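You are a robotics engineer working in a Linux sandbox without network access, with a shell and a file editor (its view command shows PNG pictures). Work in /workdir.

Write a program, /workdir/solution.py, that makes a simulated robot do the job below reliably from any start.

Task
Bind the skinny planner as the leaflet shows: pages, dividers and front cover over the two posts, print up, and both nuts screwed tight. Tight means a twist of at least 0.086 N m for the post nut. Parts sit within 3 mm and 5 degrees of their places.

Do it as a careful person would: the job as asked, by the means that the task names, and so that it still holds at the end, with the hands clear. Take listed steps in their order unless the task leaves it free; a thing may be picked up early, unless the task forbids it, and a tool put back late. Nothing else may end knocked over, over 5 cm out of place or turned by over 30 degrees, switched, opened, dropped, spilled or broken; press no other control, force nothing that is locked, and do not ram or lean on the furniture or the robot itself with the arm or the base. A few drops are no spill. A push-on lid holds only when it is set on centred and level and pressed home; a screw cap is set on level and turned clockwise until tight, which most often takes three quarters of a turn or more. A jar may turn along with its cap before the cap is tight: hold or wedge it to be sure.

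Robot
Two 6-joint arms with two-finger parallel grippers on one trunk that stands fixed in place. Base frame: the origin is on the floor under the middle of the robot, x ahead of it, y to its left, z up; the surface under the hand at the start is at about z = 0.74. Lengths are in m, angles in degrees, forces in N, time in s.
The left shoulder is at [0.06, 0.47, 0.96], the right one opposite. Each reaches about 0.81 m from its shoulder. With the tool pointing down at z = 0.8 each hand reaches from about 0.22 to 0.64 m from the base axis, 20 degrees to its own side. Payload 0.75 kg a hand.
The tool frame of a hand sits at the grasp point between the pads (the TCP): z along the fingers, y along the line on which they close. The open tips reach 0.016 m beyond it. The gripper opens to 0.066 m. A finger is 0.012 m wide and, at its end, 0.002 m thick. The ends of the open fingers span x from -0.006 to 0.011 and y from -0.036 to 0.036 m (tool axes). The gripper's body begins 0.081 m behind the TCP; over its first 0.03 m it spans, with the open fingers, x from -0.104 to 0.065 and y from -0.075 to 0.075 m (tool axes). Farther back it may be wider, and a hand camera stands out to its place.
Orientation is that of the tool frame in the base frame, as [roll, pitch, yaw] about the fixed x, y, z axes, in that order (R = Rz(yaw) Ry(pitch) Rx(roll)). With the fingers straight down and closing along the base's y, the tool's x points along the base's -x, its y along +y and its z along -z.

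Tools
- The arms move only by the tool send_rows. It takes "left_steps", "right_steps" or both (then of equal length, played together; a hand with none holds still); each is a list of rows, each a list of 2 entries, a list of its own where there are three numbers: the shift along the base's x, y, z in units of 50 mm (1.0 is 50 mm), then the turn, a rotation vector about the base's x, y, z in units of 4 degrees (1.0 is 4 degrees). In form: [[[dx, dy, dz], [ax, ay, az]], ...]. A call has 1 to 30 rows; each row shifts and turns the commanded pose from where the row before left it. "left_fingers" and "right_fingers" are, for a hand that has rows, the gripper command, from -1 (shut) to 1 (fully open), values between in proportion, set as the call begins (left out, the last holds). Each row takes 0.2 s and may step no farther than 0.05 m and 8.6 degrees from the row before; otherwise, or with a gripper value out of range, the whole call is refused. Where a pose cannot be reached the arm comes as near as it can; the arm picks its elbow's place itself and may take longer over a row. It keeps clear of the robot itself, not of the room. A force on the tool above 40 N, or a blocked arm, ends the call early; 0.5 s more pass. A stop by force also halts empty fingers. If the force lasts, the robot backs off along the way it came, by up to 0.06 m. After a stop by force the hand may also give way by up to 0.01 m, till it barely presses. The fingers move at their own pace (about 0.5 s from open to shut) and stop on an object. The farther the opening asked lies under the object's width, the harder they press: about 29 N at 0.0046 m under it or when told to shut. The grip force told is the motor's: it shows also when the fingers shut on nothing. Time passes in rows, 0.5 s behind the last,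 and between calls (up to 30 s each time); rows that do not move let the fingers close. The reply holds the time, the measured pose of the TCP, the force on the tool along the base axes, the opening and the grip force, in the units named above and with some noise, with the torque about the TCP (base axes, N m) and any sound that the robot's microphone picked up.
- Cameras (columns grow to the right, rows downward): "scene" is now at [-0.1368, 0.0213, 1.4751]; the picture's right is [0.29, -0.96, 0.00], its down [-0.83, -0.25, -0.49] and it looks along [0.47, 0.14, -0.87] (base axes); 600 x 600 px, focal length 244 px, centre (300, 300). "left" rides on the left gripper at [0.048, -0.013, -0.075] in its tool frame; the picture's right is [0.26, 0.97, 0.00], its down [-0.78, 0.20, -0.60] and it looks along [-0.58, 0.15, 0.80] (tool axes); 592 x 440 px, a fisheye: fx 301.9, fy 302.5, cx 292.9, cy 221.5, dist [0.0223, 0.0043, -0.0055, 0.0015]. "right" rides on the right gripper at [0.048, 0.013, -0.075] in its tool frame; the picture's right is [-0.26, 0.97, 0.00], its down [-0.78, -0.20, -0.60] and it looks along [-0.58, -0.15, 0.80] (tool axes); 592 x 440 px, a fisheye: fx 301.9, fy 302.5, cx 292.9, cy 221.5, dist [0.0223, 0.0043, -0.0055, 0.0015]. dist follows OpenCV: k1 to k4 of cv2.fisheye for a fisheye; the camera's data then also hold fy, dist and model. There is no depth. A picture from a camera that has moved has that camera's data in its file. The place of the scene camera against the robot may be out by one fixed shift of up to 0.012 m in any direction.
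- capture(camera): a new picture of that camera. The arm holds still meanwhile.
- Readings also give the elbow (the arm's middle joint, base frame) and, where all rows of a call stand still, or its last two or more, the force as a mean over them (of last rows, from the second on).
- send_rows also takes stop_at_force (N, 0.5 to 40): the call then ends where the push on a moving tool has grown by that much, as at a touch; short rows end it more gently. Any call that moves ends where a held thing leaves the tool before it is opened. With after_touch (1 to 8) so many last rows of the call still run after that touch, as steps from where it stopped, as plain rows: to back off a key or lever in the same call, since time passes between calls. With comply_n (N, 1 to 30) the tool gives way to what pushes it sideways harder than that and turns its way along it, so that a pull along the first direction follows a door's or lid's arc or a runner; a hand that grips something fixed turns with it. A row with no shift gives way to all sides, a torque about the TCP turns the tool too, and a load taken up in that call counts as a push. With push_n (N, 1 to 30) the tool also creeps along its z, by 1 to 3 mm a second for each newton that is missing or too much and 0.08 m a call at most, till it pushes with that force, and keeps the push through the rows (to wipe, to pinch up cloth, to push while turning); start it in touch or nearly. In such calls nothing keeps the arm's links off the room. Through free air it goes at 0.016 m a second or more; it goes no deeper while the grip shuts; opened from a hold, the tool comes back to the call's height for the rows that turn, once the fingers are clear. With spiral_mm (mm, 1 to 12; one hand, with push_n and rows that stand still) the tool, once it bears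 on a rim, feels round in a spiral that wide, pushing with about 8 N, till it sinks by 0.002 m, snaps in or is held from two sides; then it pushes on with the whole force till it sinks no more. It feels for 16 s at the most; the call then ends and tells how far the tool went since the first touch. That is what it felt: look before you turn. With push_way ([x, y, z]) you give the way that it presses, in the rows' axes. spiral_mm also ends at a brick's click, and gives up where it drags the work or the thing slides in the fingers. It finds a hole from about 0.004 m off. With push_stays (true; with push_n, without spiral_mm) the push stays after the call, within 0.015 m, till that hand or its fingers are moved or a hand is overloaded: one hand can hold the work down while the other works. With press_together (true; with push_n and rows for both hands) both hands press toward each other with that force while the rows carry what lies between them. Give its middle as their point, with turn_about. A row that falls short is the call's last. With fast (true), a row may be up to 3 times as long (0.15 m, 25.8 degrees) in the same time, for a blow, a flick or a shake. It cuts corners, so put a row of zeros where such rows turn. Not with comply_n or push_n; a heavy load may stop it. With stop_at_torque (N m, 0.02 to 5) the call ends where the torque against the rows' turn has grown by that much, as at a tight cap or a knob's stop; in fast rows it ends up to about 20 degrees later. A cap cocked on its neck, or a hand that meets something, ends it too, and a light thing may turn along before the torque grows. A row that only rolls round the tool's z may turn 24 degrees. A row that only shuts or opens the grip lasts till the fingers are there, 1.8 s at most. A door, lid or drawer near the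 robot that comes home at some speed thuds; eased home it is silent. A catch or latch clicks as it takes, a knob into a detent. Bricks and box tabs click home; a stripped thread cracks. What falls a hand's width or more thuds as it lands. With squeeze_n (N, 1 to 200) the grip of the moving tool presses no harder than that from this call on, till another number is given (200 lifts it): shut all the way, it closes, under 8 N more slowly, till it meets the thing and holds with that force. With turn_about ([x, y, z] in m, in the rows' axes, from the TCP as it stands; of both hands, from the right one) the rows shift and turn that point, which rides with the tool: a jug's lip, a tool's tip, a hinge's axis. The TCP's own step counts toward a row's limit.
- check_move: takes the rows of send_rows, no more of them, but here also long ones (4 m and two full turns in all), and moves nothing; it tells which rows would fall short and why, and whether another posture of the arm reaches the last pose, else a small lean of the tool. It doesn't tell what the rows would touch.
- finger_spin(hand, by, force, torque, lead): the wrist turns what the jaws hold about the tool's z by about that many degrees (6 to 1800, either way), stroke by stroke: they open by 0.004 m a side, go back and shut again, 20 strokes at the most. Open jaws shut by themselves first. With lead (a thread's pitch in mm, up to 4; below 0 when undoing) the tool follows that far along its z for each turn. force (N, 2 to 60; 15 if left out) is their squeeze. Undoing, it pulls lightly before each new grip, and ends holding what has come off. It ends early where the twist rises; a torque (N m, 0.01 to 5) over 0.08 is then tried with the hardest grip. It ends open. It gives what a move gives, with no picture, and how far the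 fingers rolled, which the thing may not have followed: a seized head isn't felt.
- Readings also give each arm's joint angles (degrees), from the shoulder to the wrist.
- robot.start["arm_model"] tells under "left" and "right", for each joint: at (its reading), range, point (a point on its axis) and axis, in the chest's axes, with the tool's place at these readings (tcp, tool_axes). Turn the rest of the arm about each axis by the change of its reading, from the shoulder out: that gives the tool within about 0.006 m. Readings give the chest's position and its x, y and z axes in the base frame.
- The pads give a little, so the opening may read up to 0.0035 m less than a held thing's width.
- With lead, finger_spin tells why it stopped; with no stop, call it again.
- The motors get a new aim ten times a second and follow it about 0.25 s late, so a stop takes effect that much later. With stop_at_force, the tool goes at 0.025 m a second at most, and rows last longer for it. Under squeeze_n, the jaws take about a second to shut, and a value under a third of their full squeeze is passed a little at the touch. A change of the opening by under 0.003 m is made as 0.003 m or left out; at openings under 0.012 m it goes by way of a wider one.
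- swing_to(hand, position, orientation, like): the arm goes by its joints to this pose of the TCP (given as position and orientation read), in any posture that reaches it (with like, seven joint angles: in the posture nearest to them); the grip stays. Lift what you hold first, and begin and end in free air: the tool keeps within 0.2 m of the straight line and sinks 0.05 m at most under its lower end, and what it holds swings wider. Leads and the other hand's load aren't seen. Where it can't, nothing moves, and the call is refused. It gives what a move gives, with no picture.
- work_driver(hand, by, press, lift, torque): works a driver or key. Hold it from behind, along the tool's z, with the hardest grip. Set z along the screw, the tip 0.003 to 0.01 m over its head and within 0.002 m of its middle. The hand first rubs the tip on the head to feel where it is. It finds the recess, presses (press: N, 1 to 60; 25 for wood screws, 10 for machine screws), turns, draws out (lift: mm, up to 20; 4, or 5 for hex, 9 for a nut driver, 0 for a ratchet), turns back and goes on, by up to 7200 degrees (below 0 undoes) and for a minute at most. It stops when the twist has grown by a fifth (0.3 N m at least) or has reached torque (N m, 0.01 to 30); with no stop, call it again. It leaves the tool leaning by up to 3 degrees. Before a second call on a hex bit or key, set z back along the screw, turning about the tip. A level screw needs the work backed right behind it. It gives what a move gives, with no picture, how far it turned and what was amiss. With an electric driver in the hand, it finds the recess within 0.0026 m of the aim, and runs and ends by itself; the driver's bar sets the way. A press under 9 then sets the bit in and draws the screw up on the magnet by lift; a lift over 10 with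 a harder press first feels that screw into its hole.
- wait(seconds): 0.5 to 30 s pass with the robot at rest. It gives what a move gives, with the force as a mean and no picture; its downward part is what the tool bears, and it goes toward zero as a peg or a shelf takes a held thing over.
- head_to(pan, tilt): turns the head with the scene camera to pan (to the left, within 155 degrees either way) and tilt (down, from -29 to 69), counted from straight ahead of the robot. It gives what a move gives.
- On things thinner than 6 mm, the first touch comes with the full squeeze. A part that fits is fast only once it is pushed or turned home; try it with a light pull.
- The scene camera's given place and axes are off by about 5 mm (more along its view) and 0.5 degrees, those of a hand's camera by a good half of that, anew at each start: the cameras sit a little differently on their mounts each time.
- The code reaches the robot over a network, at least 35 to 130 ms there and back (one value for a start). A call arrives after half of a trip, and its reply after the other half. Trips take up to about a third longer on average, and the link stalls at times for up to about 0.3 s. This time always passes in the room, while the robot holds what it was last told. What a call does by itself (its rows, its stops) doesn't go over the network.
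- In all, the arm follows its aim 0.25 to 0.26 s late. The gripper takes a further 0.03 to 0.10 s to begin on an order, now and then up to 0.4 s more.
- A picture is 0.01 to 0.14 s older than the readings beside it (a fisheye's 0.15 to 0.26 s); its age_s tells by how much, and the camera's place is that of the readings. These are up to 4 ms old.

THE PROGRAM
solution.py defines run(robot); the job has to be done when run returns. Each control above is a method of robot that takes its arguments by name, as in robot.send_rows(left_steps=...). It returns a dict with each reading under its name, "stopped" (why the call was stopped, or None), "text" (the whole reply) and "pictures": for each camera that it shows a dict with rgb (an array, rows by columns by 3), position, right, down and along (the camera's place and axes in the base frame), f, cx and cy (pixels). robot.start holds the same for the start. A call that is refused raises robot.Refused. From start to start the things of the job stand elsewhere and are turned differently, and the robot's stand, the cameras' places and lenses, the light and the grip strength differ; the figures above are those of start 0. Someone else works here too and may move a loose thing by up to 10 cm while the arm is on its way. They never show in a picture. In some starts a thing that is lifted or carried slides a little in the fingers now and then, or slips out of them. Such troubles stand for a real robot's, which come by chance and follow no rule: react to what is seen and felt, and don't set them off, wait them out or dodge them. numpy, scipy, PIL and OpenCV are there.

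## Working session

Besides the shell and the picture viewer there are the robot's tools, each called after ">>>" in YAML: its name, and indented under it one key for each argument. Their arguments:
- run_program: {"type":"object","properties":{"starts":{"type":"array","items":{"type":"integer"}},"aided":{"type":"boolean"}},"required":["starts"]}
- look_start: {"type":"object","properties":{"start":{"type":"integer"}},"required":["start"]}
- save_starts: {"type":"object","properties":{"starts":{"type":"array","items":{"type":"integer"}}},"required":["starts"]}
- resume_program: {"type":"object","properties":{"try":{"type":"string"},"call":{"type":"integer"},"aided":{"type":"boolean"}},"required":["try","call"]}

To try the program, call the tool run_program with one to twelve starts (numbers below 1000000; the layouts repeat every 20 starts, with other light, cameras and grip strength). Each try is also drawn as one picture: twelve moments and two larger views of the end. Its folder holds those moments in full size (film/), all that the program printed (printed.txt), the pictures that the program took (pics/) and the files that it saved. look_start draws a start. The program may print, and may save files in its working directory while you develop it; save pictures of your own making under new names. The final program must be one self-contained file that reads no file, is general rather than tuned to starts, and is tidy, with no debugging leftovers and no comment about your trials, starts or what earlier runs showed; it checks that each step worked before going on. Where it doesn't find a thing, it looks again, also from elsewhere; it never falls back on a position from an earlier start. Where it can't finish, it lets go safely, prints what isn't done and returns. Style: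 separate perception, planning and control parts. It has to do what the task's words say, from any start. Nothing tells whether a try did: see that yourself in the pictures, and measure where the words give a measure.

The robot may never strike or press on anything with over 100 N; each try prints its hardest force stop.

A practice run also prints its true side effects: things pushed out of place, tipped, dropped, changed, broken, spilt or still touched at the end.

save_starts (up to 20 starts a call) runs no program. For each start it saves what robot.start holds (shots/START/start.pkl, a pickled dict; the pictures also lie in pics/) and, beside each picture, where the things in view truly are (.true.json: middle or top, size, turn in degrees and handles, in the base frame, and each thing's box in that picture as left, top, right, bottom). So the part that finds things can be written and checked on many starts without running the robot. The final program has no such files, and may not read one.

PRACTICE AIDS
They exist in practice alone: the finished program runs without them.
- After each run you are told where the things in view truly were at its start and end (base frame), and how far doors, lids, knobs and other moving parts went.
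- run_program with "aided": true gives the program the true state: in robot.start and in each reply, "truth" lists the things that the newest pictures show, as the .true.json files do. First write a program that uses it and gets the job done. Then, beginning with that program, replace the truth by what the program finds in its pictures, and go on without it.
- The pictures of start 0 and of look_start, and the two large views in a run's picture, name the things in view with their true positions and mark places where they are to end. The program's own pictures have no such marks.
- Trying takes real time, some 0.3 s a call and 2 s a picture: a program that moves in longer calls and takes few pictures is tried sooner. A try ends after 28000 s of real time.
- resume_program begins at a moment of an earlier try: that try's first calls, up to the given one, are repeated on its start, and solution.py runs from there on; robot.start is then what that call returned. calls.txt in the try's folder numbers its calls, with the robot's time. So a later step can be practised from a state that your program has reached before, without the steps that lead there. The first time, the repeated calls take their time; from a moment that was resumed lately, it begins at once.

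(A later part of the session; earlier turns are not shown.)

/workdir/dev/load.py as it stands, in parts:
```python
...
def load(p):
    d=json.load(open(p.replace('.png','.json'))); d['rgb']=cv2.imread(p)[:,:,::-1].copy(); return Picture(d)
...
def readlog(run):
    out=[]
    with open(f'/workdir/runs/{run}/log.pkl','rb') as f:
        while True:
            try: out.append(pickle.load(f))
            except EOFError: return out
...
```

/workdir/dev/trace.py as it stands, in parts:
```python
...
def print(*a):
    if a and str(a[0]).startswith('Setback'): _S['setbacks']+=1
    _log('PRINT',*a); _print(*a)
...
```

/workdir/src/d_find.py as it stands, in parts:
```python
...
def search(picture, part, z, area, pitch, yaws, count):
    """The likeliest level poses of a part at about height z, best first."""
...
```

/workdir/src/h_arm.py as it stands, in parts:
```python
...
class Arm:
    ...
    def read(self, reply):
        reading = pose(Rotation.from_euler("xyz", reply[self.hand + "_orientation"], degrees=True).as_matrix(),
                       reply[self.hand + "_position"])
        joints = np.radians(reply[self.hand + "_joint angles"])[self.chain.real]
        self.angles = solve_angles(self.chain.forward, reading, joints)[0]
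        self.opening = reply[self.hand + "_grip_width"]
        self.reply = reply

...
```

```bash
cd /workdir && python - <<'E'
import re,numpy as np
L=open('layouts.txt').read().split('\n'); k=None
for l in L:
    if l.startswith('=='): k=l.split()[1]
    if 'back cover' in l:
        m=re.search(r'\[(.*?)\] \[.*?\] (\S+)',l); c=np.array(eval(m.group(1)))*1e3; y=np.radians(float(m.group(2))+90)
        R=np.array([[np.cos(y),-np.sin(y)],[np.sin(y),np.cos(y)]])
        print(k,c[:2],round(np.degrees(y)),[np.round(c[:2]+R@[s*36,18.3]).tolist() for s in (-1,1)])
E
for r in 6 8 301 311; do echo "== $r"; grep -n "isn't between" runs/021_start$r/trace.txt | grep PRINT | head -3; done; cat dev/tv.sh; cat dev/calls.py | head -30
```

```text
0 [342. 254.] 70 [[312.0, 226.0], [337.0, 294.0]]
1 [439. 240.] 215 [[479.0, 246.0], [420.0, 204.0]]
2 [419. 195.] -75 [[427.0, 235.0], [446.0, 165.0]]
3 [391. 192.] -32 [[370.0, 227.0], [431.0, 188.0]]
4 [448. 162.] -10 [[416.0, 186.0], [487.0, 174.0]]
5 [461. 265.] 122 [[465.0, 225.0], [426.0, 286.0]]
6 [334. 305.] 1 [[298.0, 323.0], [370.0, 324.0]]
7 [446. 244.] -10 [[414.0, 268.0], [485.0, 256.0]]
8 [350. 260.] 17 [[310.0, 267.0], [379.0, 288.0]]
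9 [380. 185.] -27 [[356.0, 218.0], [420.0, 185.0]]
10 [379. 146.] 262 [[402.0, 179.0], [392.0, 108.0]]
11 [309. 190.] 187 [[347.0, 176.0], [275.0, 167.0]]
12 [406. 178.] 27 [[366.0, 178.0], [430.0, 211.0]]
13 [404. 140.] -44 [[391.0, 178.0], [443.0, 128.0]]
14 [301. 241.] -5 [[267.0, 262.0], [338.0, 256.0]]
15 [367. 223.] -4 [[332.0, 244.0], [404.0, 239.0]]
16 [418. 218.] 122 [[422.0, 178.0], [383.0, 239.0]]
17 [413. 135.] 131 [[423.0, 96.0], [376.0, 150.0]]
18 [358. 273.] 191 [[397.0, 262.0], [326.0, 248.0]]
19 [351. 135.] 66 [[320.0, 110.0], [349.0, 175.0]]
== 6
225: 518.7 c336  p90  PRINT Setback: the nut isn't between the fingers.
351: 802.9 c503  p140 PRINT Setback: the nut isn't between the fingers.
== 8
255: 598.2 c387  p114 PRINT Setback: the nut isn't between the fingers.
439:1032.3 c663  p200 PRINT Setback: the nut isn't between the fingers.
== 301
269: 683.9 c425  p141 PRINT Setback: the nut isn't between the fingers.
== 311
320: 841.7 c504  p141 PRINT Setback: the nut isn't between the fingers.
#!/bin/bash
# tv.sh RUN from to : compact trace view
sed -n "${2:-1},${3:-9999}p" /workdir/runs/$1/trace.txt | sed -e 's/ F\[[^]]*\]//; s/ c[0-9]* */ /; s/|0\.0 0\.0 /|/g; s/|-0\.0 -*0\.0 /|/g; s/|0\.0 -0\.0 /|/g; s/ -> None//; s/  */ /g; s/hold<0.0 0.0 0.0|0.0>/hold0/' | cut -c1-${4:-200}
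"""calls.py RUN from to : readings of calls"""
exec(open('/workdir/dev/load.py').read())
L=readlog(sys.argv[1])
for i in range(int(sys.argv[2]),int(sys.argv[3])+1):
    n,k,r=L[i]
    if n!='send_rows' or isinstance(r,str): print(i,n,r if isinstance(r,str) else ''); continue
    h='left' if 'left_steps' in k else 'right'; st=np.array(k[h+'_steps'])
    print(i,'t%.1f'%r['time'],h[0],len(st),'cmd',np.round(st[:,0].sum(0)*50,1),'%.1f'%(st[:,1,2].sum()*4),'pos',np.round(np.array(r[h+'_position'])*1e3,1),r[h+'_orientation'],'F',r[h+'_wrist_force'],'w%.1f'%(r[h+'_grip_width']*1e3),r['stopped'] or '')
```

```bash
cd /workdir && grep -A14 -E "^== (1|4|5|7) " layouts.txt | grep -E "^==|leaflet" | cut -c1-90; dev/tv.sh 021_start6 212 228 210; echo; dev/tv.sh 021_start8 246 257 210; echo; dev/tv.sh 021_start301 261 270 210; echo;  dev/tv.sh 021_start311 311 321 210
```

```text
== 1 [0.4208, 0.2562, 0.9832] [0.3341, -0.1127, 1.0268] [23.8, 47.4] [-0.1249  0.0363  1.4
     planner leaflet [0.686, 0.274, 0.873] [0.42, 0.193, 0.265] -82.0
== 4 [0.3298, 0.1274, 1.0414] [0.3548, -0.2196, 0.9821] [13.0, 58.8] [-0.1329  0.0171  1.4
     planner leaflet [0.677, 0.181, 0.873] [0.42, 0.193, 0.265] -91.0
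== 5 [0.3605, 0.2117, 1.0495] [0.3371, -0.1018, 1.0264] [23.5, 45.3] [-0.1226  0.0366  1.4
     planner leaflet [0.734, 0.23, 0.873] [0.42, 0.193, 0.265] -87.0
== 6 [0.3419, 0.3264, 1.0457] [0.2867, -0.0219, 1.0725] [17.0, 60.5] [-0.1365  0.0216  1.4
== 7 [0.4047, 0.3547, 0.9804] [0.3483, -0.0431, 0.9677] [19.1, 56.6] [-0.1324  0.0258  1.4
     planner leaflet [0.657, 0.283, 0.873] [0.42, 0.193, 0.265] -89.0
 490.6 p87 > set_nut 0
 495.6 p88 TRUE postnut(298,191,801|65,t2) postnut(264,-36,751|200,t0)
 495.6 p88 = sight_held nut <299.9 194.0 807.5|0.8 -1.5 80.8> -> fit 0.89 <300.2 193.9 807.2|0.8 -1.5 80.8> 
 495.6 p88 = look_with_load -> . toolT<300.3 195.9 814.6|0.8 -1.5 80.8> w13.9 gripT<2.2 0.2 7.3|0.0> 
 495.6 p88 = sight_stack front cover <322.7 159.7 767.4|-7.3> -> fit 1.00 <322.8 159.6 767.6|-0.0 0.2 -7.3> 
 495.6 p88 = sight_posts <322.9 159.7 775.4|-7.3> -> fit 0.68 <324.0 160.0 775.4|-7.3> 
 503.9 p88 = set_on left T<290.7 185.0 790.7|82.0> err [-0.5 0.6 -0.7 0.2 0.1 0.1] 
 506.6 p88 = wiggle left z790.0 
 518.7 p88 = turn_nut 270/270 t0.060 p10 free left 1889 z787.0 w13.9 T0.06 -> z785.5 w13.9 F[0.7 -0.7 12.2] T0.08
 518.7 p89 TRUE backcove(283,200,757|28,t0) notepage(283,201,745|28,t0) tealtab(289,203,749|28,t0) weekpage(283,200,753|28,t0) orantab(289,203,757|28,t0) montpage(283,201,761|28,t0) strifron(283,201,765|28,t0)
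 518.7 p90 TRUE backcove(283,200,757|28,t0)
 518.7 p90 = sight_round_post front cover <322.9 159.7 767.4|-7.3> 
 518.7 p90 ! fit_nut Setback the nut isn't between the fingers
 518.7 p90 PRINT Setback: the nut isn't between the fingers.
 523.7 p90 > fit_nut 0
 523.7 p90 > has_nut 0
 525.1 p91 TRUE backcove(279,201,757|27,t0) notepage(279,202,745|27,t0) tealtab(285,203,749|27,t0) weekpage(279,200,753|27,t0) orantab(285,203,757|27,t0) montpage(280,201,761|27,t0) strifron(279,202,765|27,t0) 

 563.3 p112 = sight_stack front cover <396.0 331.0 766.6|173.5> -> fit 0.94 <395.5 331.3 766.4|173.4> 
 563.3 p112 = sight_posts <395.5 331.2 774.6|173.4> -> fit 0.44 <395.8 330.2 774.6|173.4> 
 582.5 p112 = set_on left T<429.8 309.5 790.1|113.5> err [ 0.8 -0.3 2.8 -0.2 -0.1 -0. ] 
 585.4 p112 = wiggle left z789.6 
 598.2 p112 = turn_nut 269/270 t0.060 p10 free left 1890 z789.2 w13.6 T0.02 -> z788.6 w13.6 F[0.7 -0.3 18.7] T0.10
 598.2 p113 TRUE backcove(389,286,757|229,t0) notepage(390,286,745|228,t0) tealtab(386,282,749|230,t0) weekpage(388,286,753|229,t0) orantab(384,282,757|229,t0) montpage(388,286,761|229,t0) strifron(388,286,765|
 598.2 p114 TRUE backcove(389,286,757|229,t0) postnut(427,301,776|127,t0)
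 598.2 p114 = sight_round_post front cover <395.5 331.2 766.6|173.4> 
 598.2 p114 ! fit_nut Setback the nut isn't between the fingers
 598.2 p114 PRINT Setback: the nut isn't between the fingers.
 603.9 p114 > fit_nut 0
 603.9 p114 > has_nut 0

 651.5 p139 = sight_posts <395.8 390.1 774.5|164.0> -> fit 0.72 <395.4 390.6 774.5|164.0> 
 668.5 p139 = set_on left T<424.8 364.5 790.5|112.1> err [ 0.5 -0.4 1.3 0.2 0.1 -0.1] 
 671.4 p139 = wiggle left z789.1 
 683.9 p139 = turn_nut 270/270 t0.060 p10 free left 1889 z788.7 w13.8 T0.11 -> z787.6 w13.4 F[-2.1 -0.1 14.3] T0.19
 683.9 p140 TRUE backcove(392,357,757|225,t0) notepage(393,358,745|224,t0) tealtab(389,354,749|225,t0) weekpage(393,358,753|225,t0) orantab(387,354,757|225,t0) montpage(392,359,761|225,t0) strifron(393,359,765|
 683.9 p141 TRUE backcove(392,357,757|225,t0) postnut(431,370,776|-88,t0)
 683.9 p141 = sight_round_post front cover <395.8 390.1 766.5|164.0> 
 683.9 p141 ! fit_nut Setback the nut isn't between the fingers
 683.9 p141 PRINT Setback: the nut isn't between the fingers.
 689.0 p141 > fit_nut 0

 814.6 p139 = sight_stack front cover <404.6 276.3 766.6|174.5> -> fit 0.97 <405.0 276.1 766.3|174.5> 
 814.6 p139 = sight_posts <404.9 276.2 774.5|174.5> -> fit 0.64 <404.4 275.7 774.5|174.5> 
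 826.0 p139 = set_on left T<438.2 254.7 792.1|105.2> err [-0.5 -0.3 -0.9 0.3 0.1 -0.4] 
 828.8 p139 = wiggle left z788.6 
 841.7 p139 = turn_nut 270/270 t0.060 p10 free left 1889 z788.3 w13.7 T0.01 -> z786.2 w13.7 F[-3.1 1.0 12.8] T0.21
 841.7 p140 TRUE backcove(381,259,757|163,t0) notepage(380,259,745|163,t0) tealtab(376,260,749|163,t0) weekpage(380,259,753|163,t0) orantab(375,262,757|163,t0) montpage(380,260,761|163,t0) strifron(379,260,765|
 841.7 p141 TRUE backcove(381,259,757|163,t0) postnut(410,231,776|170,t0)
 841.7 p141 = sight_round_post front cover <404.9 276.2 766.5|174.5> 
 841.7 p141 ! fit_nut Setback the nut isn't between the fingers
 841.7 p141 PRINT Setback: the nut isn't between the fingers.
 846.7 p141 > fit_nut 0
```

```bash
cd /workdir && grep -n "= wiggle\|= turn_nut 2../270 t0.060 p10" runs/021_start{8,301,6}/trace.txt | cut -c1-75; python dev/calls.py 021_start8 376 386 | cut -c1-170; echo; python dev/calls.py 021_start6 326 335 | cut -c1-170
```

```text
runs/021_start8/trace.txt:249: 585.4 c379  p112     = wiggle left -> None z
runs/021_start8/trace.txt:250: 598.2 c385  p112   = turn_nut 269/270 t0.060
runs/021_start301/trace.txt:263: 671.4 c417  p139     = wiggle left -> None
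runs/021_start301/trace.txt:264: 683.9 c423  p139   = turn_nut 270/270 t0.0
runs/021_start6/trace.txt:219: 506.6 c328  p88      = wiggle left -> None z
runs/021_start6/trace.txt:220: 518.7 c334  p88    = turn_nut 270/270 t0.060
376 t577.9 l 10 cmd [-0.4  0.3 -0.6] -0.0 pos [430.5 302.2 797. ] [178.9, -1.7, -68.4] F [2.1, -0.3, 3.6] w13.6 
377 t580.5 l 10 cmd [-0.4  0.1 -0.1] -0.1 pos [429.7 302.5 797.5] [178.8, -1.7, -68.7] F [1.9, 1.4, 3.5] w13.6 
378 t582.5 l 7 cmd [-3.   1.8 -8.2] -0.2 pos [428.4 302.8 794.6] [178.3, -1.2, -68.6] F [-4.9, 2.3, 10.5] w13.6 
379 t585.4 l 11 cmd [0. 0. 0.] -0.0 pos [427.2 301.2 791.3] [178.2, -1.0, -68.7] F [-4.1, 1.1, 6.3] w13.6 
380 t586.6 l 3 cmd [0. 0. 0.] 0.0 pos [427.1 301.3 791.3] [178.1, -1.0, -68.6] F [-3.8, 1.3, 5.9] w13.6 
381 t587.9 l 3 cmd [ -7.2   3.4 -10.3] -0.1 pos [427.3 301.3 790.9] [178.2, -1.0, -68.7] F [2.7, -0.5, 18.4] w13.6 
382 t592.1 l 14 cmd [-0.  -0.1  0. ] -269.7 pos [426.8 301.  790.3] [178.8, 1.7, 21.8] F [0.7, -0.3, 18.7] w13.6 
383 t592.9 l 1 cmd [ 7.2 -3.4 10.3] 0.1 pos [426.6 301.  790.5] [178.8, 1.8, 21.4] F [-3.2, 0.8, 7.3] w13.6 
384 t594.8 l 3 cmd [0. 0. 0.] 0.0 pos [427.  301.6 790.3] [178.9, 1.6, 21.3] F [0.3, 0.8, -0.1] w50.6 
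385 t598.2 l 14 cmd [ 0.   0.1 -0. ] 269.7 pos [422.4 303.1 786.3] [177.4, -0.3, -69.5] F [-6.2, 3.5, 2.7] w50.6 
386 capture 

326 t501.9 l 10 cmd [-0.8  0.2 -3.6] -0.3 pos [288.9 177.9 794.3] [179.6, -2.0, -96.2] F [2.3, -1.8, 2.5] w13.9 
327 t503.9 l 7 cmd [-2.3  3.  -8.1] -0.0 pos [286.8 180.1 788.7] [178.9, -1.3, -96.0] F [-1.2, 3.6, 8.4] w13.9 
328 t506.6 l 11 cmd [0. 0. 0.] 0.0 pos [286.4 179.9 788.7] [178.7, -1.3, -95.9] F [0.1, -0.9, 6.9] w13.9 
329 t507.8 l 3 cmd [0. 0. 0.] 0.0 pos [286.3 179.8 788.7] [178.7, -1.3, -95.8] F [-0.2, -0.5, 6.2] w13.9 
330 t509.0 l 3 cmd [-4.8  6.  -8.6] -0.0 pos [286.  180.3 785.7] [178.6, -1.1, -95.9] F [0.6, -1.9, 12.8] w13.9 
331 t513.2 l 14 cmd [-0.2 -0.1  0. ] -269.8 pos [283.4 180.3 784.2] [178.7, 2.0, -6.1] F [0.7, -0.7, 12.2] w13.9 
332 t514.0 l 1 cmd [ 4.8 -6.   8.6] 0.0 pos [283.3 180.3 784.5] [178.7, 2.1, -6.1] F [-1.8, 0.6, 1.3] w13.9 
333 t515.4 l 3 cmd [0. 0. 0.] 0.0 pos [283.6 182.2 784.5] [179.1, 2.2, -6.2] F [0.3, 2.0, 3.1] w50.3 
334 t518.7 l 14 cmd [ 0.2  0.1 -0. ] 270.6 pos [282.9 181.7 784.3] [178.2, -0.7, -96.0] F [-3.2, 3.6, 1.0] w50.7 
335 capture 
```

```bash
cd /workdir && for r in 304 312 313 316; do echo "== $r"; python dev/nv2.py 021_start$r | cut -c1-150 | head -13; done
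```

```text
== 304
p102 > fit_nut 0
p102 > wedge_planner 0
p112 [] 269/270 t.06 p10 - L1890 z88.2>85.7 w13.9>13.9 F14.5>14.7 T0.17 | nut  b(332,43|-3) 
p115 [2.4 -1.2] 269/270 t.06 p0 - L1620 z87.6>88.6 w13.9>13.9 F-0.3>-0.6 T0.15 | nut +266 b(333,42|-8) 
p119 [2.2 -0.4] 270/270 t.06 p0 - L1350 z86.9>87.2 w13.9>13.9 F-0.3>-1.2 T0.11 | nut +269 b(333,42|-8) 
p121 [0.6 -0.1] 269/270 t.06 p0 - L1081 z87.8>87.9 w13.9>13.9 F-0.9>0.2 T0.16 | nut +269 b(332,42|-9) 
p123 [0.6 0.2] 269/270 t.06 p0 - L811 z88.2>88.2 w13.9>13.9 F1.0>-0.5 T0.17 | nut +270 b(334,42|-8) 
p125 [1. 0.1] 269/270 t.06 p0 - L542 z88.5>88.6 w13.7>13.7 F-0.7>0.3 T0.16 | nut +270 b(333,42|-8) 
p127 [0.9 0.2] 269/270 t.06 p0 - L273 z88.6>89.0 w13.7>13.7 F0.4>-0.7 T0.14 | nut +270 b(334,42|-8) 
p128 MODE A
p128 [1.2 -0.7] 212/213 t.06 p0 - L60 z88.0>88.3 w13.9>13.9 F-0.2>-0.4 T0.14 | nut +210 b(331,43|-10) 
p132 [3.6 -1.1] 66/70 t.06 p0 STOP L-6 z85.9>86.9 w13.9>13.9 F-0.4>-0.7 T-0.12 | nut +63 b(329,45|-13) 
p135 [4.2 1.1] 29/30 t.06 p0 - L-35 z86.3>86.3 w13.9>13.9 F0.6>0.9 T0.22 | nut +12 b(331,45|-15) 
== 312
p84 > fit_nut 0
p84 > wedge_planner 0
p91 [] 269/270 t.06 p10 - L1890 z88.1>87.4 w13.5>13.5 F16.4>15.3 T0.20 | nut  b(353,87|-13) 
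p92 [1.6 -1.4] 269/270 t.06 p0 - L1621 z86.5>85.9 w13.5>13.5 F1.8>1.8 T0.21 | nut +266 b(350,86|-16) 
p94 [0.7 0.3] 269/270 t.06 p0 - L1351 z86.1>85.2 w13.5>13.5 F2.1>1.6 T0.21 | nut +271 b(349,86|-16) 
p95 [0.7 -0.2] 269/270 t.06 p0 - L1082 z85.0>84.8 w13.5>13.5 F1.3>0.4 T0.19 | nut +268 b(349,86|-17) 
p97 [1.2 0.1] 269/270 t.06 p0 - L812 z84.6>84.5 w13.8>13.5 F0.3>0.8 T0.16 | nut +270 b(349,87|-18) 
p98 [-0.2 0.3] 269/270 t.06 p0 - L543 z84.4>84.3 w13.5>13.5 F0.0>0.5 T0.17 | nut +271 b(347,87|-18) 
p101 [1.6 -0.7] 269/270 t.06 p0 - L273 z86.8>87.6 w13.5>13.5 F1.0>0.4 T0.19 | nut +269 b(347,88|-18) 
p105 MODE A
p105 [1.9 -1.6] 214/213 t.06 p0 - L59 z87.2>87.4 w13.5>13.5 F0.3>0.4 T-0.01 | nut +213 b(347,88|-19) 
p109 [2.6 -1.9] 69/70 t.06 p0 - L-10 z84.7>85.0 w13.8>13.5 F0.1>0.1 T0.11 | nut +63 b(344,89|-23) 
p111 [2.2 2.3] 9/30 t.06 p0 STOP L-19 z85.4>85.7 w13.8>13.5 F0.4>0.4 T-0.12 | nut +0 b(347,89|-23) 
== 313
p100 > fit_nut 0
p100 > wedge_planner 0
p107 [] 270/270 t.06 p10 - L1889 z89.9>88.3 w13.6>13.6 F17.9>18.0 T0.13 | nut  b(317,60|-6) 
p109 [1.9 -4.] 269/270 t.06 p0 - L1620 z85.9>85.5 w13.6>13.6 F3.5>0.8 T0.10 | nut +269 b(315,62|-7) 
p111 [0.8 -1.8] 269/270 t.06 p0 - L1350 z85.4>84.7 w13.6>13.6 F2.0>0.7 T0.15 | nut +271 b(314,62|-6) 
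p112 [1.1 -1.2] 269/270 t.06 p0 - L1080 z84.7>84.5 w13.6>13.6 F1.6>0.4 T0.08 | nut +269 b(314,63|-7) 
p114 [1.4 -0.4] 269/270 t.06 p0 - L811 z84.4>84.5 w13.6>13.6 F0.3>-0.4 T0.12 | nut +272 b(315,62|-6) 
p116 [1.1 -0.8] 269/270 t.06 p0 - L541 z84.7>84.6 w13.6>13.6 F1.1>0.3 T0.14 | nut +270 b(314,63|-6) 
p118 [1. -0.8] 269/270 t.06 p0 - L271 z84.3>83.9 w13.6>13.6 F0.1>0.1 T0.12 | nut +269 b(313,63|-7) 
p119 MODE A
p119 [1. 0.2] 211/211 t.06 p0 - L60 z83.8>83.9 w13.6>13.6 F0.4>0.2 T0.10 | nut +212 b(313,63|-7) 
p120 [1. -0.2] 68/70 t.06 p0 STOP L-8 z83.9>83.7 w13.6>13.6 F0.4>0.9 T-0.11 | nut +63 b(312,62|-11) 
p124 [2.9 0.2] 29/30 t.06 p0 - L-37 z84.2>84.6 w13.9>13.6 F0.1>-0.2 T0.26 | nut +6 b(309,57|-22)  TRAY-12
== 316
p77 > fit_nut 0
p77 > wedge_planner 0
p84 [] 269/270 t.06 p10 - L1890 z88.3>85.3 w13.8>13.8 F14.0>13.1 T0.16 | nut  b(413,272|166) 
p86 [1.3 -0.9] 270/270 t.06 p0 - L1619 z86.4>86.8 w13.8>13.8 F-0.1>0.2 T0.12 | nut +268 b(414,276|164) 
p88 [-1.4 -0.6] 269/270 t.06 p0 - L1350 z87.7>87.6 w13.8>13.8 F-0.6>-0.9 T0.06 | nut +270 b(413,276|164) 
p89 [-0.6 0.5] 269/270 t.06 p0 - L1080 z87.9>88.7 w13.8>13.8 F0.1>0.4 T0.18 | nut +270 b(416,276|164) 
p90 [-0.9 -1.] 269/270 t.06 p0 - L810 z88.6>88.7 w13.8>13.8 F-0.6>0.6 T0.16 | nut +271 b(415,276|164) 
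p92 [-0.7 -1.9] 269/270 t.06 p0 - L540 z88.6>88.6 w13.8>13.8 F-0.3>0.1 T0.08 | nut +269 b(416,275|163) 
p93 [-0.1 -0.8] 269/270 t.06 p0 - L271 z88.9>88.8 w13.8>13.8 F-0.7>-0.3 T0.18 | nut +271 b(415,276|164) 
p94 MODE A
p94 [-0.8 -1.3] 211/211 t.06 p0 - L60 z89.1>89.1 w13.8>13.8 F-0.9>0.2 T0.14 | nut +210 b(415,275|163) 
p97 [3.2 -2.4] 68/70 t.06 p0 STOP L-8 z86.1>86.7 w13.6>13.8 F-0.1>0.1 T-0.06 | nut +61 b(412,275|159)  TRAY+4
p99 [2.3 -1.2] 30/30 t.06 p0 - L-38 z85.1>85.0 w13.8>14.0 F0.6>0.5 T0.16 | nut +4 b(413,273|153) 
```

```bash
cd /workdir && cat dev/load.py; cat > dev/picks.py <<'E'
exec(open('/workdir/dev/load.py').read())
import re
for run in sys.argv[1:]:
    L=readlog(run); T=open('runs/%s/trace.txt'%run).read().split('\n')
    for l in T:
        if '= pick' in l or '! pick' in l:
            c=int(re.search(r' c(\d+)',l).group(1)); 
            # find the grip-open call before
            i=c
            while not (L[i][0]=='capture' or L[i][0]=='check_move'): i-=1
            calls=[x for x in L[i+1:c+1]]
            h='left' if 'left_steps' in calls[0][1] else 'right'
            P=[np.array(x[2][h+'_position'])*1e3 for x in calls]; C=[np.array(x[1][h+'_steps'])[:,0].sum(0)*50 for x in calls]
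            if len(P)<3 or len(calls[2][1][h+'_steps'])==10: continue
            print(run[-4:],l.split()[3][0],h[0],'1: cmd',np.round(C[1]).astype(int),'got',np.round(P[1]-P[0]).astype(int),'2: cmd',np.round(C[2]).astype(int),'got',np.round(P[2]-P[1]).astype(int),'sum',np.round((P[2]-P[0])[:2]).astype(int),'F',np.round(calls[2][2][h+'_wrist_force']).astype(int))
E
python dev/picks.py 021_start6 021_start301 021_start304 021_start316 021_start312 2>&1 | sed 's/  */ /g; s/\[ /[/g' | head -50
```

```text
import json,glob,pickle,sys,os
for _f in sorted(glob.glob('/workdir/src/*.py')): exec(compile(open(_f).read(),_f,'exec'))
from scipy.optimize import least_squares
np.set_printoptions(precision=2,suppress=True,linewidth=200)
def load(p):
    d=json.load(open(p.replace('.png','.json'))); d['rgb']=cv2.imread(p)[:,:,::-1].copy(); return Picture(d)
def toolT(r,h): return pose(Rotation.from_euler('xyz',r[h+'_orientation'],degrees=True).as_matrix(),r[h+'_position'])
def show(T): return '%s %s'%(np.round(T[:3,3]*1e3,1),np.round(Rotation.from_matrix(T[:3,:3]).as_euler('xyz',degrees=True),2))
def overlay(pic,T,M,im=None,k=2,col=(255,0,0)):
    if im is None: im=cv2.resize(pic.image.clip(0,255).astype(np.uint8),None,fx=k,fy=k,interpolation=cv2.INTER_CUBIC)
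    for u in pic.project(carry(T,edge_points(M,T))): cv2.circle(im,tuple(np.round((u+.5)*k-.5).astype(int)),0,col,2)
    return im
def tile(ims,cols,out='/workdir/m.png'):
    h=max(i.shape[0] for i in ims); w=max(i.shape[1] for i in ims)
    W=np.zeros((h*((len(ims)+cols-1)//cols),w*cols,3),np.uint8)
    for k,i in enumerate(ims): W[(k//cols)*h:(k//cols)*h+i.shape[0],(k%cols)*w:(k%cols)*w+i.shape[1]]=i.clip(0,255)
    cv2.imwrite(out,W[:,:,::-1])
def rect(pic,T,xr,yr,res,z=0):
    X,Y=np.meshgrid(np.arange(xr[0],xr[1],res),np.arange(yr[1],yr[0],-res))
    return pic.sample(pic.project(carry(T,np.stack([X,Y,np.full_like(X,z)],-1)))).clip(0,255).astype(np.uint8)
def readlog(run):
    out=[]
    with open(f'/workdir/runs/{run}/log.pkl','rb') as f:
        while True:
            try: out.append(pickle.load(f))
            except EOFError: return out
NAMES={'back cover':'back cover','note pages':'note page block','teal divider':'teal tab divider','week pages':'week page block','orange divider':'orange tab divider','month pages':'month page block','front cover':'striped front cover'}
def truth(s,cam='scene'): return json.load(open(f'/workdir/shots/{s}/pics/000_{cam}.true.json'))['things']
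def start(s): return pickle.load(open(f'/workdir/shots/{s}/start.pkl','rb'))
def true_place(T,part):
    t=[t for t in T if t['name']==NAMES[part.name]]
    return flat_pose(*t[0]['centre'][:2],t[0]['foot_top_z'][0]+part.thickness,(t[0]['yaw']+90)*DEG) if t else None
def all_truth(s):
    T=[]
    for c in ('scene','left','right'):
        for t in truth(s,c):
            if not any(u['name']==t['name'] and np.hypot(*np.subtract(u['centre'],t['centre'])[:2])<.02 for u in T): T.append(t)
    return T
def told_mount(cam):
    s=1 if cam=='left' else -1
    return pose(nearest_rotation(np.array([[.26*s,.97,0],[-.78,.2*s,-.6],[-.58,.15*s,.8]]).T),[.048,-.013*s,-.075])
def captures(run):
    """(p index, camera, file, truth, opening, call)"""
    sys.path.insert(0,'/workdir/dev'); import mont
    L=readlog(run); P=mont.pics(run); p=0; w={'left':.066,'right':.066}; out=[]
    for i,(n,k,r) in enumerate(L):
        if isinstance(r,dict):
            for h in w: w[h]=r.get(h+'_grip_width',w[h])
        if n=='capture':
            p+=1; out.append((p,k['camera'],P[p],r.get('truth',[]),w.get(k['camera']),i))
    return out
def load_hand(f,cam,w):
    pic=load(f)
    if cam!='scene': hide_fingers(pic,told_mount(cam),w)
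    g=white_balance(load(os.path.dirname(f)+f"/000_{cam}.png")); pic.image*=g.astype(np.float32); pic.ceiling=255*g
    return pic
art6 = l 1: cmd [-9 -6 -39] got [-5 -3 -38] 2: cmd [11 7 -9] got [6 3 -11] sum [1 0] F [-5 -3 4]
art6 = r 1: cmd [9 2 -25] got [7 5 -24] 2: cmd [-6 -5 -18] got [-4 -3 -17] sum [3 2] F [-1 0 3]
art6 = l 1: cmd [-12 8 -44] got [-6 6 -40] 2: cmd [12 -8 -8] got [6 -6 -11] sum [-1 0] F [-3 6 5]
art6 = l 1: cmd [-5 2 -32] got [0 3 -28] 2: cmd [7 0 -13] got [3 0 -16] sum [3 3] F [-6 -2 4]
art6 = l 1: cmd [-11 -3 -39] got [-4 -3 -36] 2: cmd [9 -3 -7] got [3 -3 -11] sum [-1 -6] F [-8 9 2]
art6 = l 1: cmd [-2 -7 -32] got [1 -3 -28] 2: cmd [5 9 -11] got [3 4 -14] sum [4 1] F [-5 -4 5]
art6 ! l 1: cmd [-11 -4 -41] got [-7 -1 -40] 2: cmd [13 -1 -5] got [8 -6 -5] sum [0 -7] F [-10 14 3]
art6 = l 1: cmd [-7 -2 -40] got [-2 -1 -36] 2: cmd [6 -4 -8] got [2 -2 -12] sum [0 -3] F [-8 13 3]
t301 ! l 1: cmd [-9 -2 -37] got [-7 -2 -34] 2: cmd [14 4 -10] got [11 3 -11] sum [4 1] F [-4 -2 3]
t301 = l 1: cmd [2 0 -32] got [2 0 -32] 2: cmd [2 -2 -13] got [1 0 -14] sum [4 0] F [1 1 4]
t301 = r 1: cmd [7 9 -24] got [8 9 -24] 2: cmd [-10 -6 -19] got [-7 -1 -16] sum [1 7] F [2 1 4]
t301 = l 1: cmd [-8 7 -50] got [-5 3 -46] 2: cmd [9 -7 -8] got [1 -5 -12] sum [-4 -2] F [-4 9 4]
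t301 = l 1: cmd [-5 2 -46] got [-3 2 -41] 2: cmd [10 0 -8] got [6 0 -11] sum [3 2] F [-6 -1 3]
t301 = l 1: cmd [1 5 -39] got [2 1 -37] 2: cmd [1 -8 -6] got [0 -4 -9] sum [2 -3] F [-6 10 4]
t301 = l 1: cmd [-1 2 -35] got [1 2 -32] 2: cmd [6 1 -12] got [2 -1 -14] sum [3 1] F [-6 -4 3]
t301 ! l 1: cmd [-14 2 -28] got [-10 4 -24] 2: cmd [13 -5 -9] got [7 -7 -13] sum [-3 -3] F [-8 4 3]
t301 = l 1: cmd [9 1 -22] got [4 -2 -23] 2: cmd [-3 1 -17] got [0 0 -14] sum [4 -2] F [-1 1 4]
t301 ! l 1: cmd [-2 4 -52] got [0 4 -37] 2: cmd [1 -10 -7] got [2 -9 -6] sum [2 -5] F [0 1 3]
t301 = l 1: cmd [8 9 -45] got [4 5 -40] 2: cmd [-7 -11 -8] got [-2 -4 -12] sum [2 1] F [-8 16 3]
t304 = l 1: cmd [-4 3 -35] got [0 2 -31] 2: cmd [9 -4 -12] got [4 0 -13] sum [5 2] F [-5 2 3]
t304 = r 1: cmd [5 -6 -29] got [5 -4 -28] 2: cmd [-4 3 -14] got [2 2 -10] sum [8 -2] F [1 -1 4]
t304 = l 1: cmd [12 10 -33] got [10 9 -31] 2: cmd [0 -10 -5] got [2 -5 -8] sum [12 4] F [-5 16 3]
t304 = l 1: cmd [-6 -6 -47] got [-4 -4 -39] 2: cmd [4 6 -12] got [1 4 -14] sum [-3 -1] F [-5 1 4]
t304 = l 1: cmd [6 9 -41] got [5 9 -36] 2: cmd [-4 -10 -7] got [-1 -5 -11] sum [4 4] F [-11 18 3]
t304 = l 1: cmd [13 1 -39] got [11 0 -38] 2: cmd [-14 0 -16] got [-8 1 -14] sum [3 1] F [2 0 3]
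t304 = r 1: cmd [9 -3 -23] got [8 1 -22] 2: cmd [-9 2 -15] got [-5 0 -15] sum [4 1] F [0 -1 3]
t304 ! l 1: cmd [6 1 -30] got [3 -2 -29] 2: cmd [3 0 -10] got [3 -4 -5] sum [7 -6] F [0 -2 3]
t304 = l 1: cmd [14 6 -35] got [12 3 -34] 2: cmd [3 -6 -3] got [3 -2 -6] sum [15 1] F [-6 13 3]
t316 = l 1: cmd [6 -11 -25] got [7 -8 -25] 2: cmd [-8 8 -17] got [-3 2 -13] sum [4 -6] F [0 -1 5]
t316 ! r 1: cmd [12 4 -24] got [10 7 -23] 2: cmd [-8 -9 -20] got [-4 -8 -16] sum [6 -1] F [3 2 8]
t316 = r 1: cmd [11 -1 -26] got [8 3 -25] 2: cmd [-3 -3 -16] got [0 -5 -15] sum [8 -2] F [1 1 4]
t316 = l 1: cmd [1 7 -34] got [0 2 -26] 2: cmd [7 -5 -11] got [3 -2 -14] sum [3 -1] F [-4 7 3]
t316 = l 1: cmd [-6 0 -45] got [-7 1 -39] 2: cmd [10 -6 -8] got [9 -4 -11] sum [2 -3] F [-7 3 4]
t316 = l 1: cmd [-8 5 -32] got [-8 3 -27] 2: cmd [3 -8 -9] got [1 -5 -12] sum [-7 -2] F [-7 10 2]
t316 = l 1: cmd [-4 -2 -36] got [2 1 -29] 2: cmd [-1 -3 -16] got [-3 -2 -19] sum [0 -2] F [1 2 3]
t316 = l 1: cmd [-6 6 -49] got [-6 2 -43] 2: cmd [9 3 -12] got [1 4 -18] sum [-5 6] F [-7 14 4]
t312 = l 1: cmd [-5 1 -33] got [0 1 -30] 2: cmd [12 -2 -10] got [6 0 -12] sum [5 1] F [-6 1 3]
t312 = r 1: cmd [0 10 -27] got [5 12 -22] 2: cmd [-4 -6 -17] got [-5 -6 -19] sum [0 6] F [-1 -1 2]
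t312 = l 1: cmd [-14 3 -50] got [-8 4 -46] 2: cmd [13 -7 -7] got [6 -7 -10] sum [-3 -3] F [-7 10 3]
t312 = l 1: cmd [-4 6 -46] got [-4 4 -39] 2: cmd [11 -6 -8] got [7 -5 -10] sum [3 0] F [-7 2 3]
t312 = l 1: cmd [-6 0 -53] got [-3 -3 -34] 2: cmd [5 -3 -11] got [3 -2 -14] sum [0 -5] F [-4 8 3]
t312 = l 1: cmd [-5 1 -45] got [-4 1 -40] 2: cmd [10 -1 -9] got [6 1 -10] sum [2 2] F [-7 1 3]
t312 = r 1: cmd [11 2 -17] got [6 5 -17] 2: cmd [-6 -7 -20] got [-2 -3 -15] sum [4 3] F [2 2 3]
t312 = l 1: cmd [-6 1 -47] got [-1 1 -43] 2: cmd [8 -5 -8] got [0 -4 -11] sum [-1 -3] F [-6 10 3]
```

```bash
cd /workdir && for r in 301 311; do n=$(grep -n "PRINT Setback: the month pages doesn't lie" runs/021_start$r/trace.txt | head -1 | cut -d: -f1); dev/tv.sh 021_start$r $((n-15)) $((n+9)) 190; echo; done
```

```text
 377.1 p89 = pick month pages leg 0.2 left hold0 <395.8 650.3 763.7|-7.7>-><427.6 230.9 780.0|-146.2> last toolT<398.9 651.4 819.0|-0.2 -0.3 -7.5> w55.4 gripT<1.3 0.0 6.4|0.0> 
 377.1 p89 > thread_sheet 
 383.5 p90 TRUE montpage(371,295,807|214,t0)
 383.5 p91 = sight_held month pages <361.0 287.5 808.6|-0.3 -0.0 -146.5> -> fit 0.95 <362.2 287.8 809.0|-0.3 0.2 -146.8> 
 383.5 p91 = look_with_load -> . toolT<359.9 286.7 815.0|-0.3 -0.0 -146.5> w55.4 gripT<2.4 -0.4 6.0|-0.0 -0.2 0.3> 
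 383.5 p91 = sight_stack orange divider <427.6 230.9 759.0|-146.2> -> fit 0.95 <427.7 231.4 758.6|-0.1 -0.0 -146.2> 
 383.5 p91 = sight_posts <427.7 231.4 774.8|-146.2> -> fit 0.82 <427.4 232.0 774.8|-145.6> 
 401.5 p91 = set_on left T<425.1 230.9 783.8|-0.0 -0.2 -145.3> err [-1.4 -0.3 -2.2 0.1 0.4 -0.2] 
 401.5 p92 TRUE montpage(435,240,773|215,t0)
 401.5 p93 = sight_held month pages <426.4 232.1 775.3|-0.2 -0.1 -145.8> -> fit 0.98 <426.3 232.2 775.3|-0.2 -0.2 -145.7> 
 401.5 p93 = look_with_load -> . toolT<424.1 231.1 781.4|-0.2 -0.4 -145.5> w55.4 gripT<2.4 -0.3 6.0|0.0 -0.2 0.2> 
 407.9 p93 = lower_and_let_go <427.4 232.0 763.8|-145.6> 0.0025 toolT<425.3 229.9 819.8|0.1 -0.2 -145.3> w65.9 
 407.9 p94 TRUE backcove(436,241,757|215,t0) tealtab(431,238,749|215,t0) weekpage(436,241,753|215,t0) montpage(437,240,765|215,t4)
 407.9 p95 = sight_sheet month pages <427.4 232.0 763.8|-145.6> -> fit 0.90 <427.3 232.0 768.2|3.7 2.5 -145.9> 
 407.9 p95 ! bind_sheet Setback the month pages doesn't lie flat on the planner
 407.9 p95 PRINT Setback: the month pages doesn't lie flat on the planner.
 407.9 p95 > bind_sheet month pages
 407.9 p95 = choose_leg month pages <427.4 232.0 763.8|-145.6> <427.7 231.4 780.0|-146.2> [] -> leg 3.0 left hold<0.0 0.0 0.0|180.0> <427.4 232.0 763.8|-145.6>-><427.7 231.4 780.0|-146.2> la
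 429.9 p97 = sight_sheet month pages <427.4 232.0 763.8|-145.6> -> fit 0.92 <427.2 232.1 768.0|3.6 2.0 -145.9> 
 440.7 p97 ! pick Setback the fingers didn't close on the month pages
 440.7 p97 ! bind_sheet Setback the fingers didn't close on the month pages
 440.7 p97 PRINT Setback: the fingers didn't close on the month pages.
 445.0 p97 > bind_sheet month pages
 445.0 p97 > overview <434.3 230.3 780.0|-145.9>
 448.0 p98 TRUE backcove(458,215,757|215,t0) notepage(458,215,745|216,t0) tealtab(453,213,749|216,t0) weekpage(458,216,753|216,t0) orantab(453,212,757|216,t0) montpage(459,215,761|215,t0)

 473.8 p91 = pick month pages leg 0.2 left hold0 <353.2 531.4 763.2|2.7>-><298.8 190.9 780.0|-173.1> last toolT<354.1 531.2 819.2|0.3 0.1 3.1> w55.3 gripT<-0.3 0.0 6.0|0.0> 
 473.8 p91 > thread_sheet 
 482.5 p92 TRUE montpage(269,273,806|187,t3)
 482.5 p93 = sight_held month pages <265.8 272.8 808.9|-1.5 -2.6 -173.0> -> fit 0.93 <265.9 273.2 809.0|-1.7 -2.6 -173.3> 
 482.5 p93 = look_with_load -> . toolT<266.4 272.7 815.0|-1.5 -2.6 -173.0> w55.3 gripT<-0.1 0.3 5.9|0.2 0.0 0.2> 
 482.5 p93 = sight_stack orange divider <298.8 190.9 759.0|-173.1> -> fit 0.90 <298.4 190.6 759.4|-0.1 -0.0 -173.1> 
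 482.5 p93 = sight_posts <298.4 190.6 775.3|-173.0> -> fit 1.00 <297.6 191.0 775.2|-173.1> 
 501.6 p93 = set_on left T<297.7 190.7 784.2|0.2 0.0 -172.9> err [-2.1 1.5 -2.9 0.4 0.4 0.1] 
 501.6 p94 TRUE notepage(300,191,745|187,t0) montpage(299,192,773|187,t0)
 501.6 p95 = sight_held month pages <295.7 192.2 775.7|-0.5 -0.4 -173.0> -> fit 0.99 <295.8 192.3 775.6|-0.5 -0.4 -173.0> 
 501.6 p95 = look_with_load -> . toolT<296.0 191.9 781.6|-0.2 -0.3 -172.8> w55.3 gripT<-0.1 0.3 6.0|0.3 0.1 0.2> 
 508.3 p95 = lower_and_let_go <297.6 191.0 764.3|-173.1> 0.0025 toolT<300.1 188.4 820.0|0.3 0.2 -173.3> w66.0 
 508.3 p96 TRUE montpage(300,190,765|187,t4)
 508.3 p97 = sight_sheet month pages <297.6 191.0 764.3|-173.1> -> fit 0.93 <296.7 191.3 768.4|0.0 4.1 -173.3> 
 508.3 p97 ! bind_sheet Setback the month pages doesn't lie flat on the planner
 508.3 p97 PRINT Setback: the month pages doesn't lie flat on the planner.
 508.3 p97 > bind_sheet month pages
 508.3 p97 = choose_leg month pages <297.6 191.0 764.3|-173.1> <298.4 190.6 780.0|-173.0> [] -> leg 2.9 left hold<0.0 0.0 0.0|180.0> <297.6 191.0 764.3|-173.1>-><298.4 190.6 780.0|-173.0> la
 528.5 p99 = sight_sheet month pages <297.6 191.0 764.3|-173.1> -> fit 0.92 <296.1 190.4 768.3|-0.1 3.7 -173.2> 
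 537.1 p99 = pick month pages leg 2.9 left hold<0.0 0.0 0.0|180.0> <296.1 190.4 768.3|-0.1 3.7 -173.2>-><298.4 190.6 780.0|-173.0> last toolT<296.9 188.1 820.6|-0.2 -3.4 7.7> w55.3 gripT<0.5
 537.1 p99 > thread_sheet 
 539.1 p100 TRUE montpage(336,109,799|186,t0)
 539.1 p101 = sight_held month pages <332.0 109.5 801.4|-0.2 -0.3 -173.7> -> fit 0.90 <332.5 109.1 801.5|0.1 -0.5 -174.2> 
 539.1 p101 = look_with_load -> . toolT<331.5 109.4 810.0|0.2 0.3 6.3> w55.3 gripT<1.1 -0.3 8.5|0.3 -0.2 -179.5> 
 539.1 p101 = sight_stack orange divider <298.4 190.6 759.3|-173.0> -> fit 0.96 <297.4 191.5 759.3|-0.0 0.1 -172.6> 
```

```bash
cd /workdir && for r in 6 8 301 304 311 312 313 316; do grep "= sight_round_post" runs/021_start$r/trace.txt | sed -n 's/.*-> fit \([0-9.]*\) <[^ ]* [^ ]* \([0-9.]*\)|.*/\1 \2/p' | awk -v r=$r '{n++; s+=$2; q+=$2*$2; if(min==""||$1<min)min=$1} END{printf "%s n=%d z=%.2f sd=%.2f minsup=%s ", r,n,s/n,sqrt(q/n-s*s/n/n),min}'; grep "= sight_round_post" runs/021_start$r/trace.txt | grep -vc "fit"; done; sed -n 45,100p src/f_model.py
```

```text
6 n=70 z=767.52 sd=0.16 minsup=0.94 2
8 n=30 z=766.63 sd=0.14 minsup=0.91 2
301 n=19 z=766.61 sd=0.18 minsup=0.87 1
304 n=76 z=766.66 sd=0.18 minsup=0.84 1
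311 n=22 z=766.95 sd=0.38 minsup=0.83 1
312 n=57 z=766.35 sd=0.32 minsup=0.96 1
313 n=34 z=766.06 sd=0.55 minsup=0.92 1
316 n=45 z=766.99 sd=0.23 minsup=0.88 4
class Landmark:
    """A level thing that stood still while it was seen, once or more, as (angles, fit)."""
    place: np.ndarray
    height: float
    sightings: list = field(default_factory=list)


class ArmModel:
    """Where a hand and its camera truly are, learnt from the landmarks that the camera sees.

    The unknowns are each joint's offset, how far it sags under its lever, and the camera's mount.
    """
    SPREAD = np.r_[np.array([0.3, 1.5, 1.5, 3, 3, 5]) * DEG, [1.5 * DEG] * 6, [1 * MM] * 3, [0.25 * DEG] * 3]
    POSTURE = np.array([32, 92, 0, 55]) * DEG
    SIGHTING_SPREAD = np.array([0.2 * MM, 0.2 * MM, 0.3 * MM, 0.3 * DEG, 0.2 * DEG, 0.1 * DEG])
    HEIGHT_SPREAD = 0.5 * MM

    def __init__(self, chain, mount):
        self.chain = chain
        self.mount = mount
        self.errors = np.zeros(len(self.SPREAD))
        self.landmarks = []

    def levers(self, angles):
        return self.chain.forward(angles)[1][2]

    def forward(self, angles):
        return self.chain.forward(angles + self.errors[:6] + self.errors[6:12] * self.levers(angles))

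    def tool(self, angles):
        return self.forward(angles)[0]

    def camera_in_tool(self):
        return self.mount @ nudge(self.errors[12:])

    def camera(self, angles):
        return self.tool(angles) @ self.camera_in_tool()

    def reach(self, goal):
        """The elbow-up joint angles for a true pose of the tool, or None."""
        chain = self.chain
        if np.linalg.norm(carry(goal, chain.wrist) - chain.shoulder[:3, 3]) > chain.span:
            return None
        bearings = [np.arctan2(*(place - chain.shoulder)[1::-1, 3]) for place in (goal, chain.tool)]
        seed = np.r_[chain.rest[0] + chain.axes[0, 2] * wrapped(bearings[0] - bearings[1]), self.POSTURE, 0]
        tool, slope = self.forward(seed)
        seed[5] = slope[5, 5] * wrapped(yaw_of(goal) - yaw_of(tool))
        angles, reached = solve_angles(self.forward, goal, seed)
        angles = wrapped(angles)
        return angles if reached and self.leeway(angles) > 0 else None

    def leeway(self, angles):
        """How far the tightest joint is from its stop, a straight elbow or a straight wrist."""
        low, high = self.chain.limits.T
        return min((angles - low).min(), (high - angles).min(), (angles[2] - 16 * DEG) / 2, angles[4] - 4 * DEG)
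```

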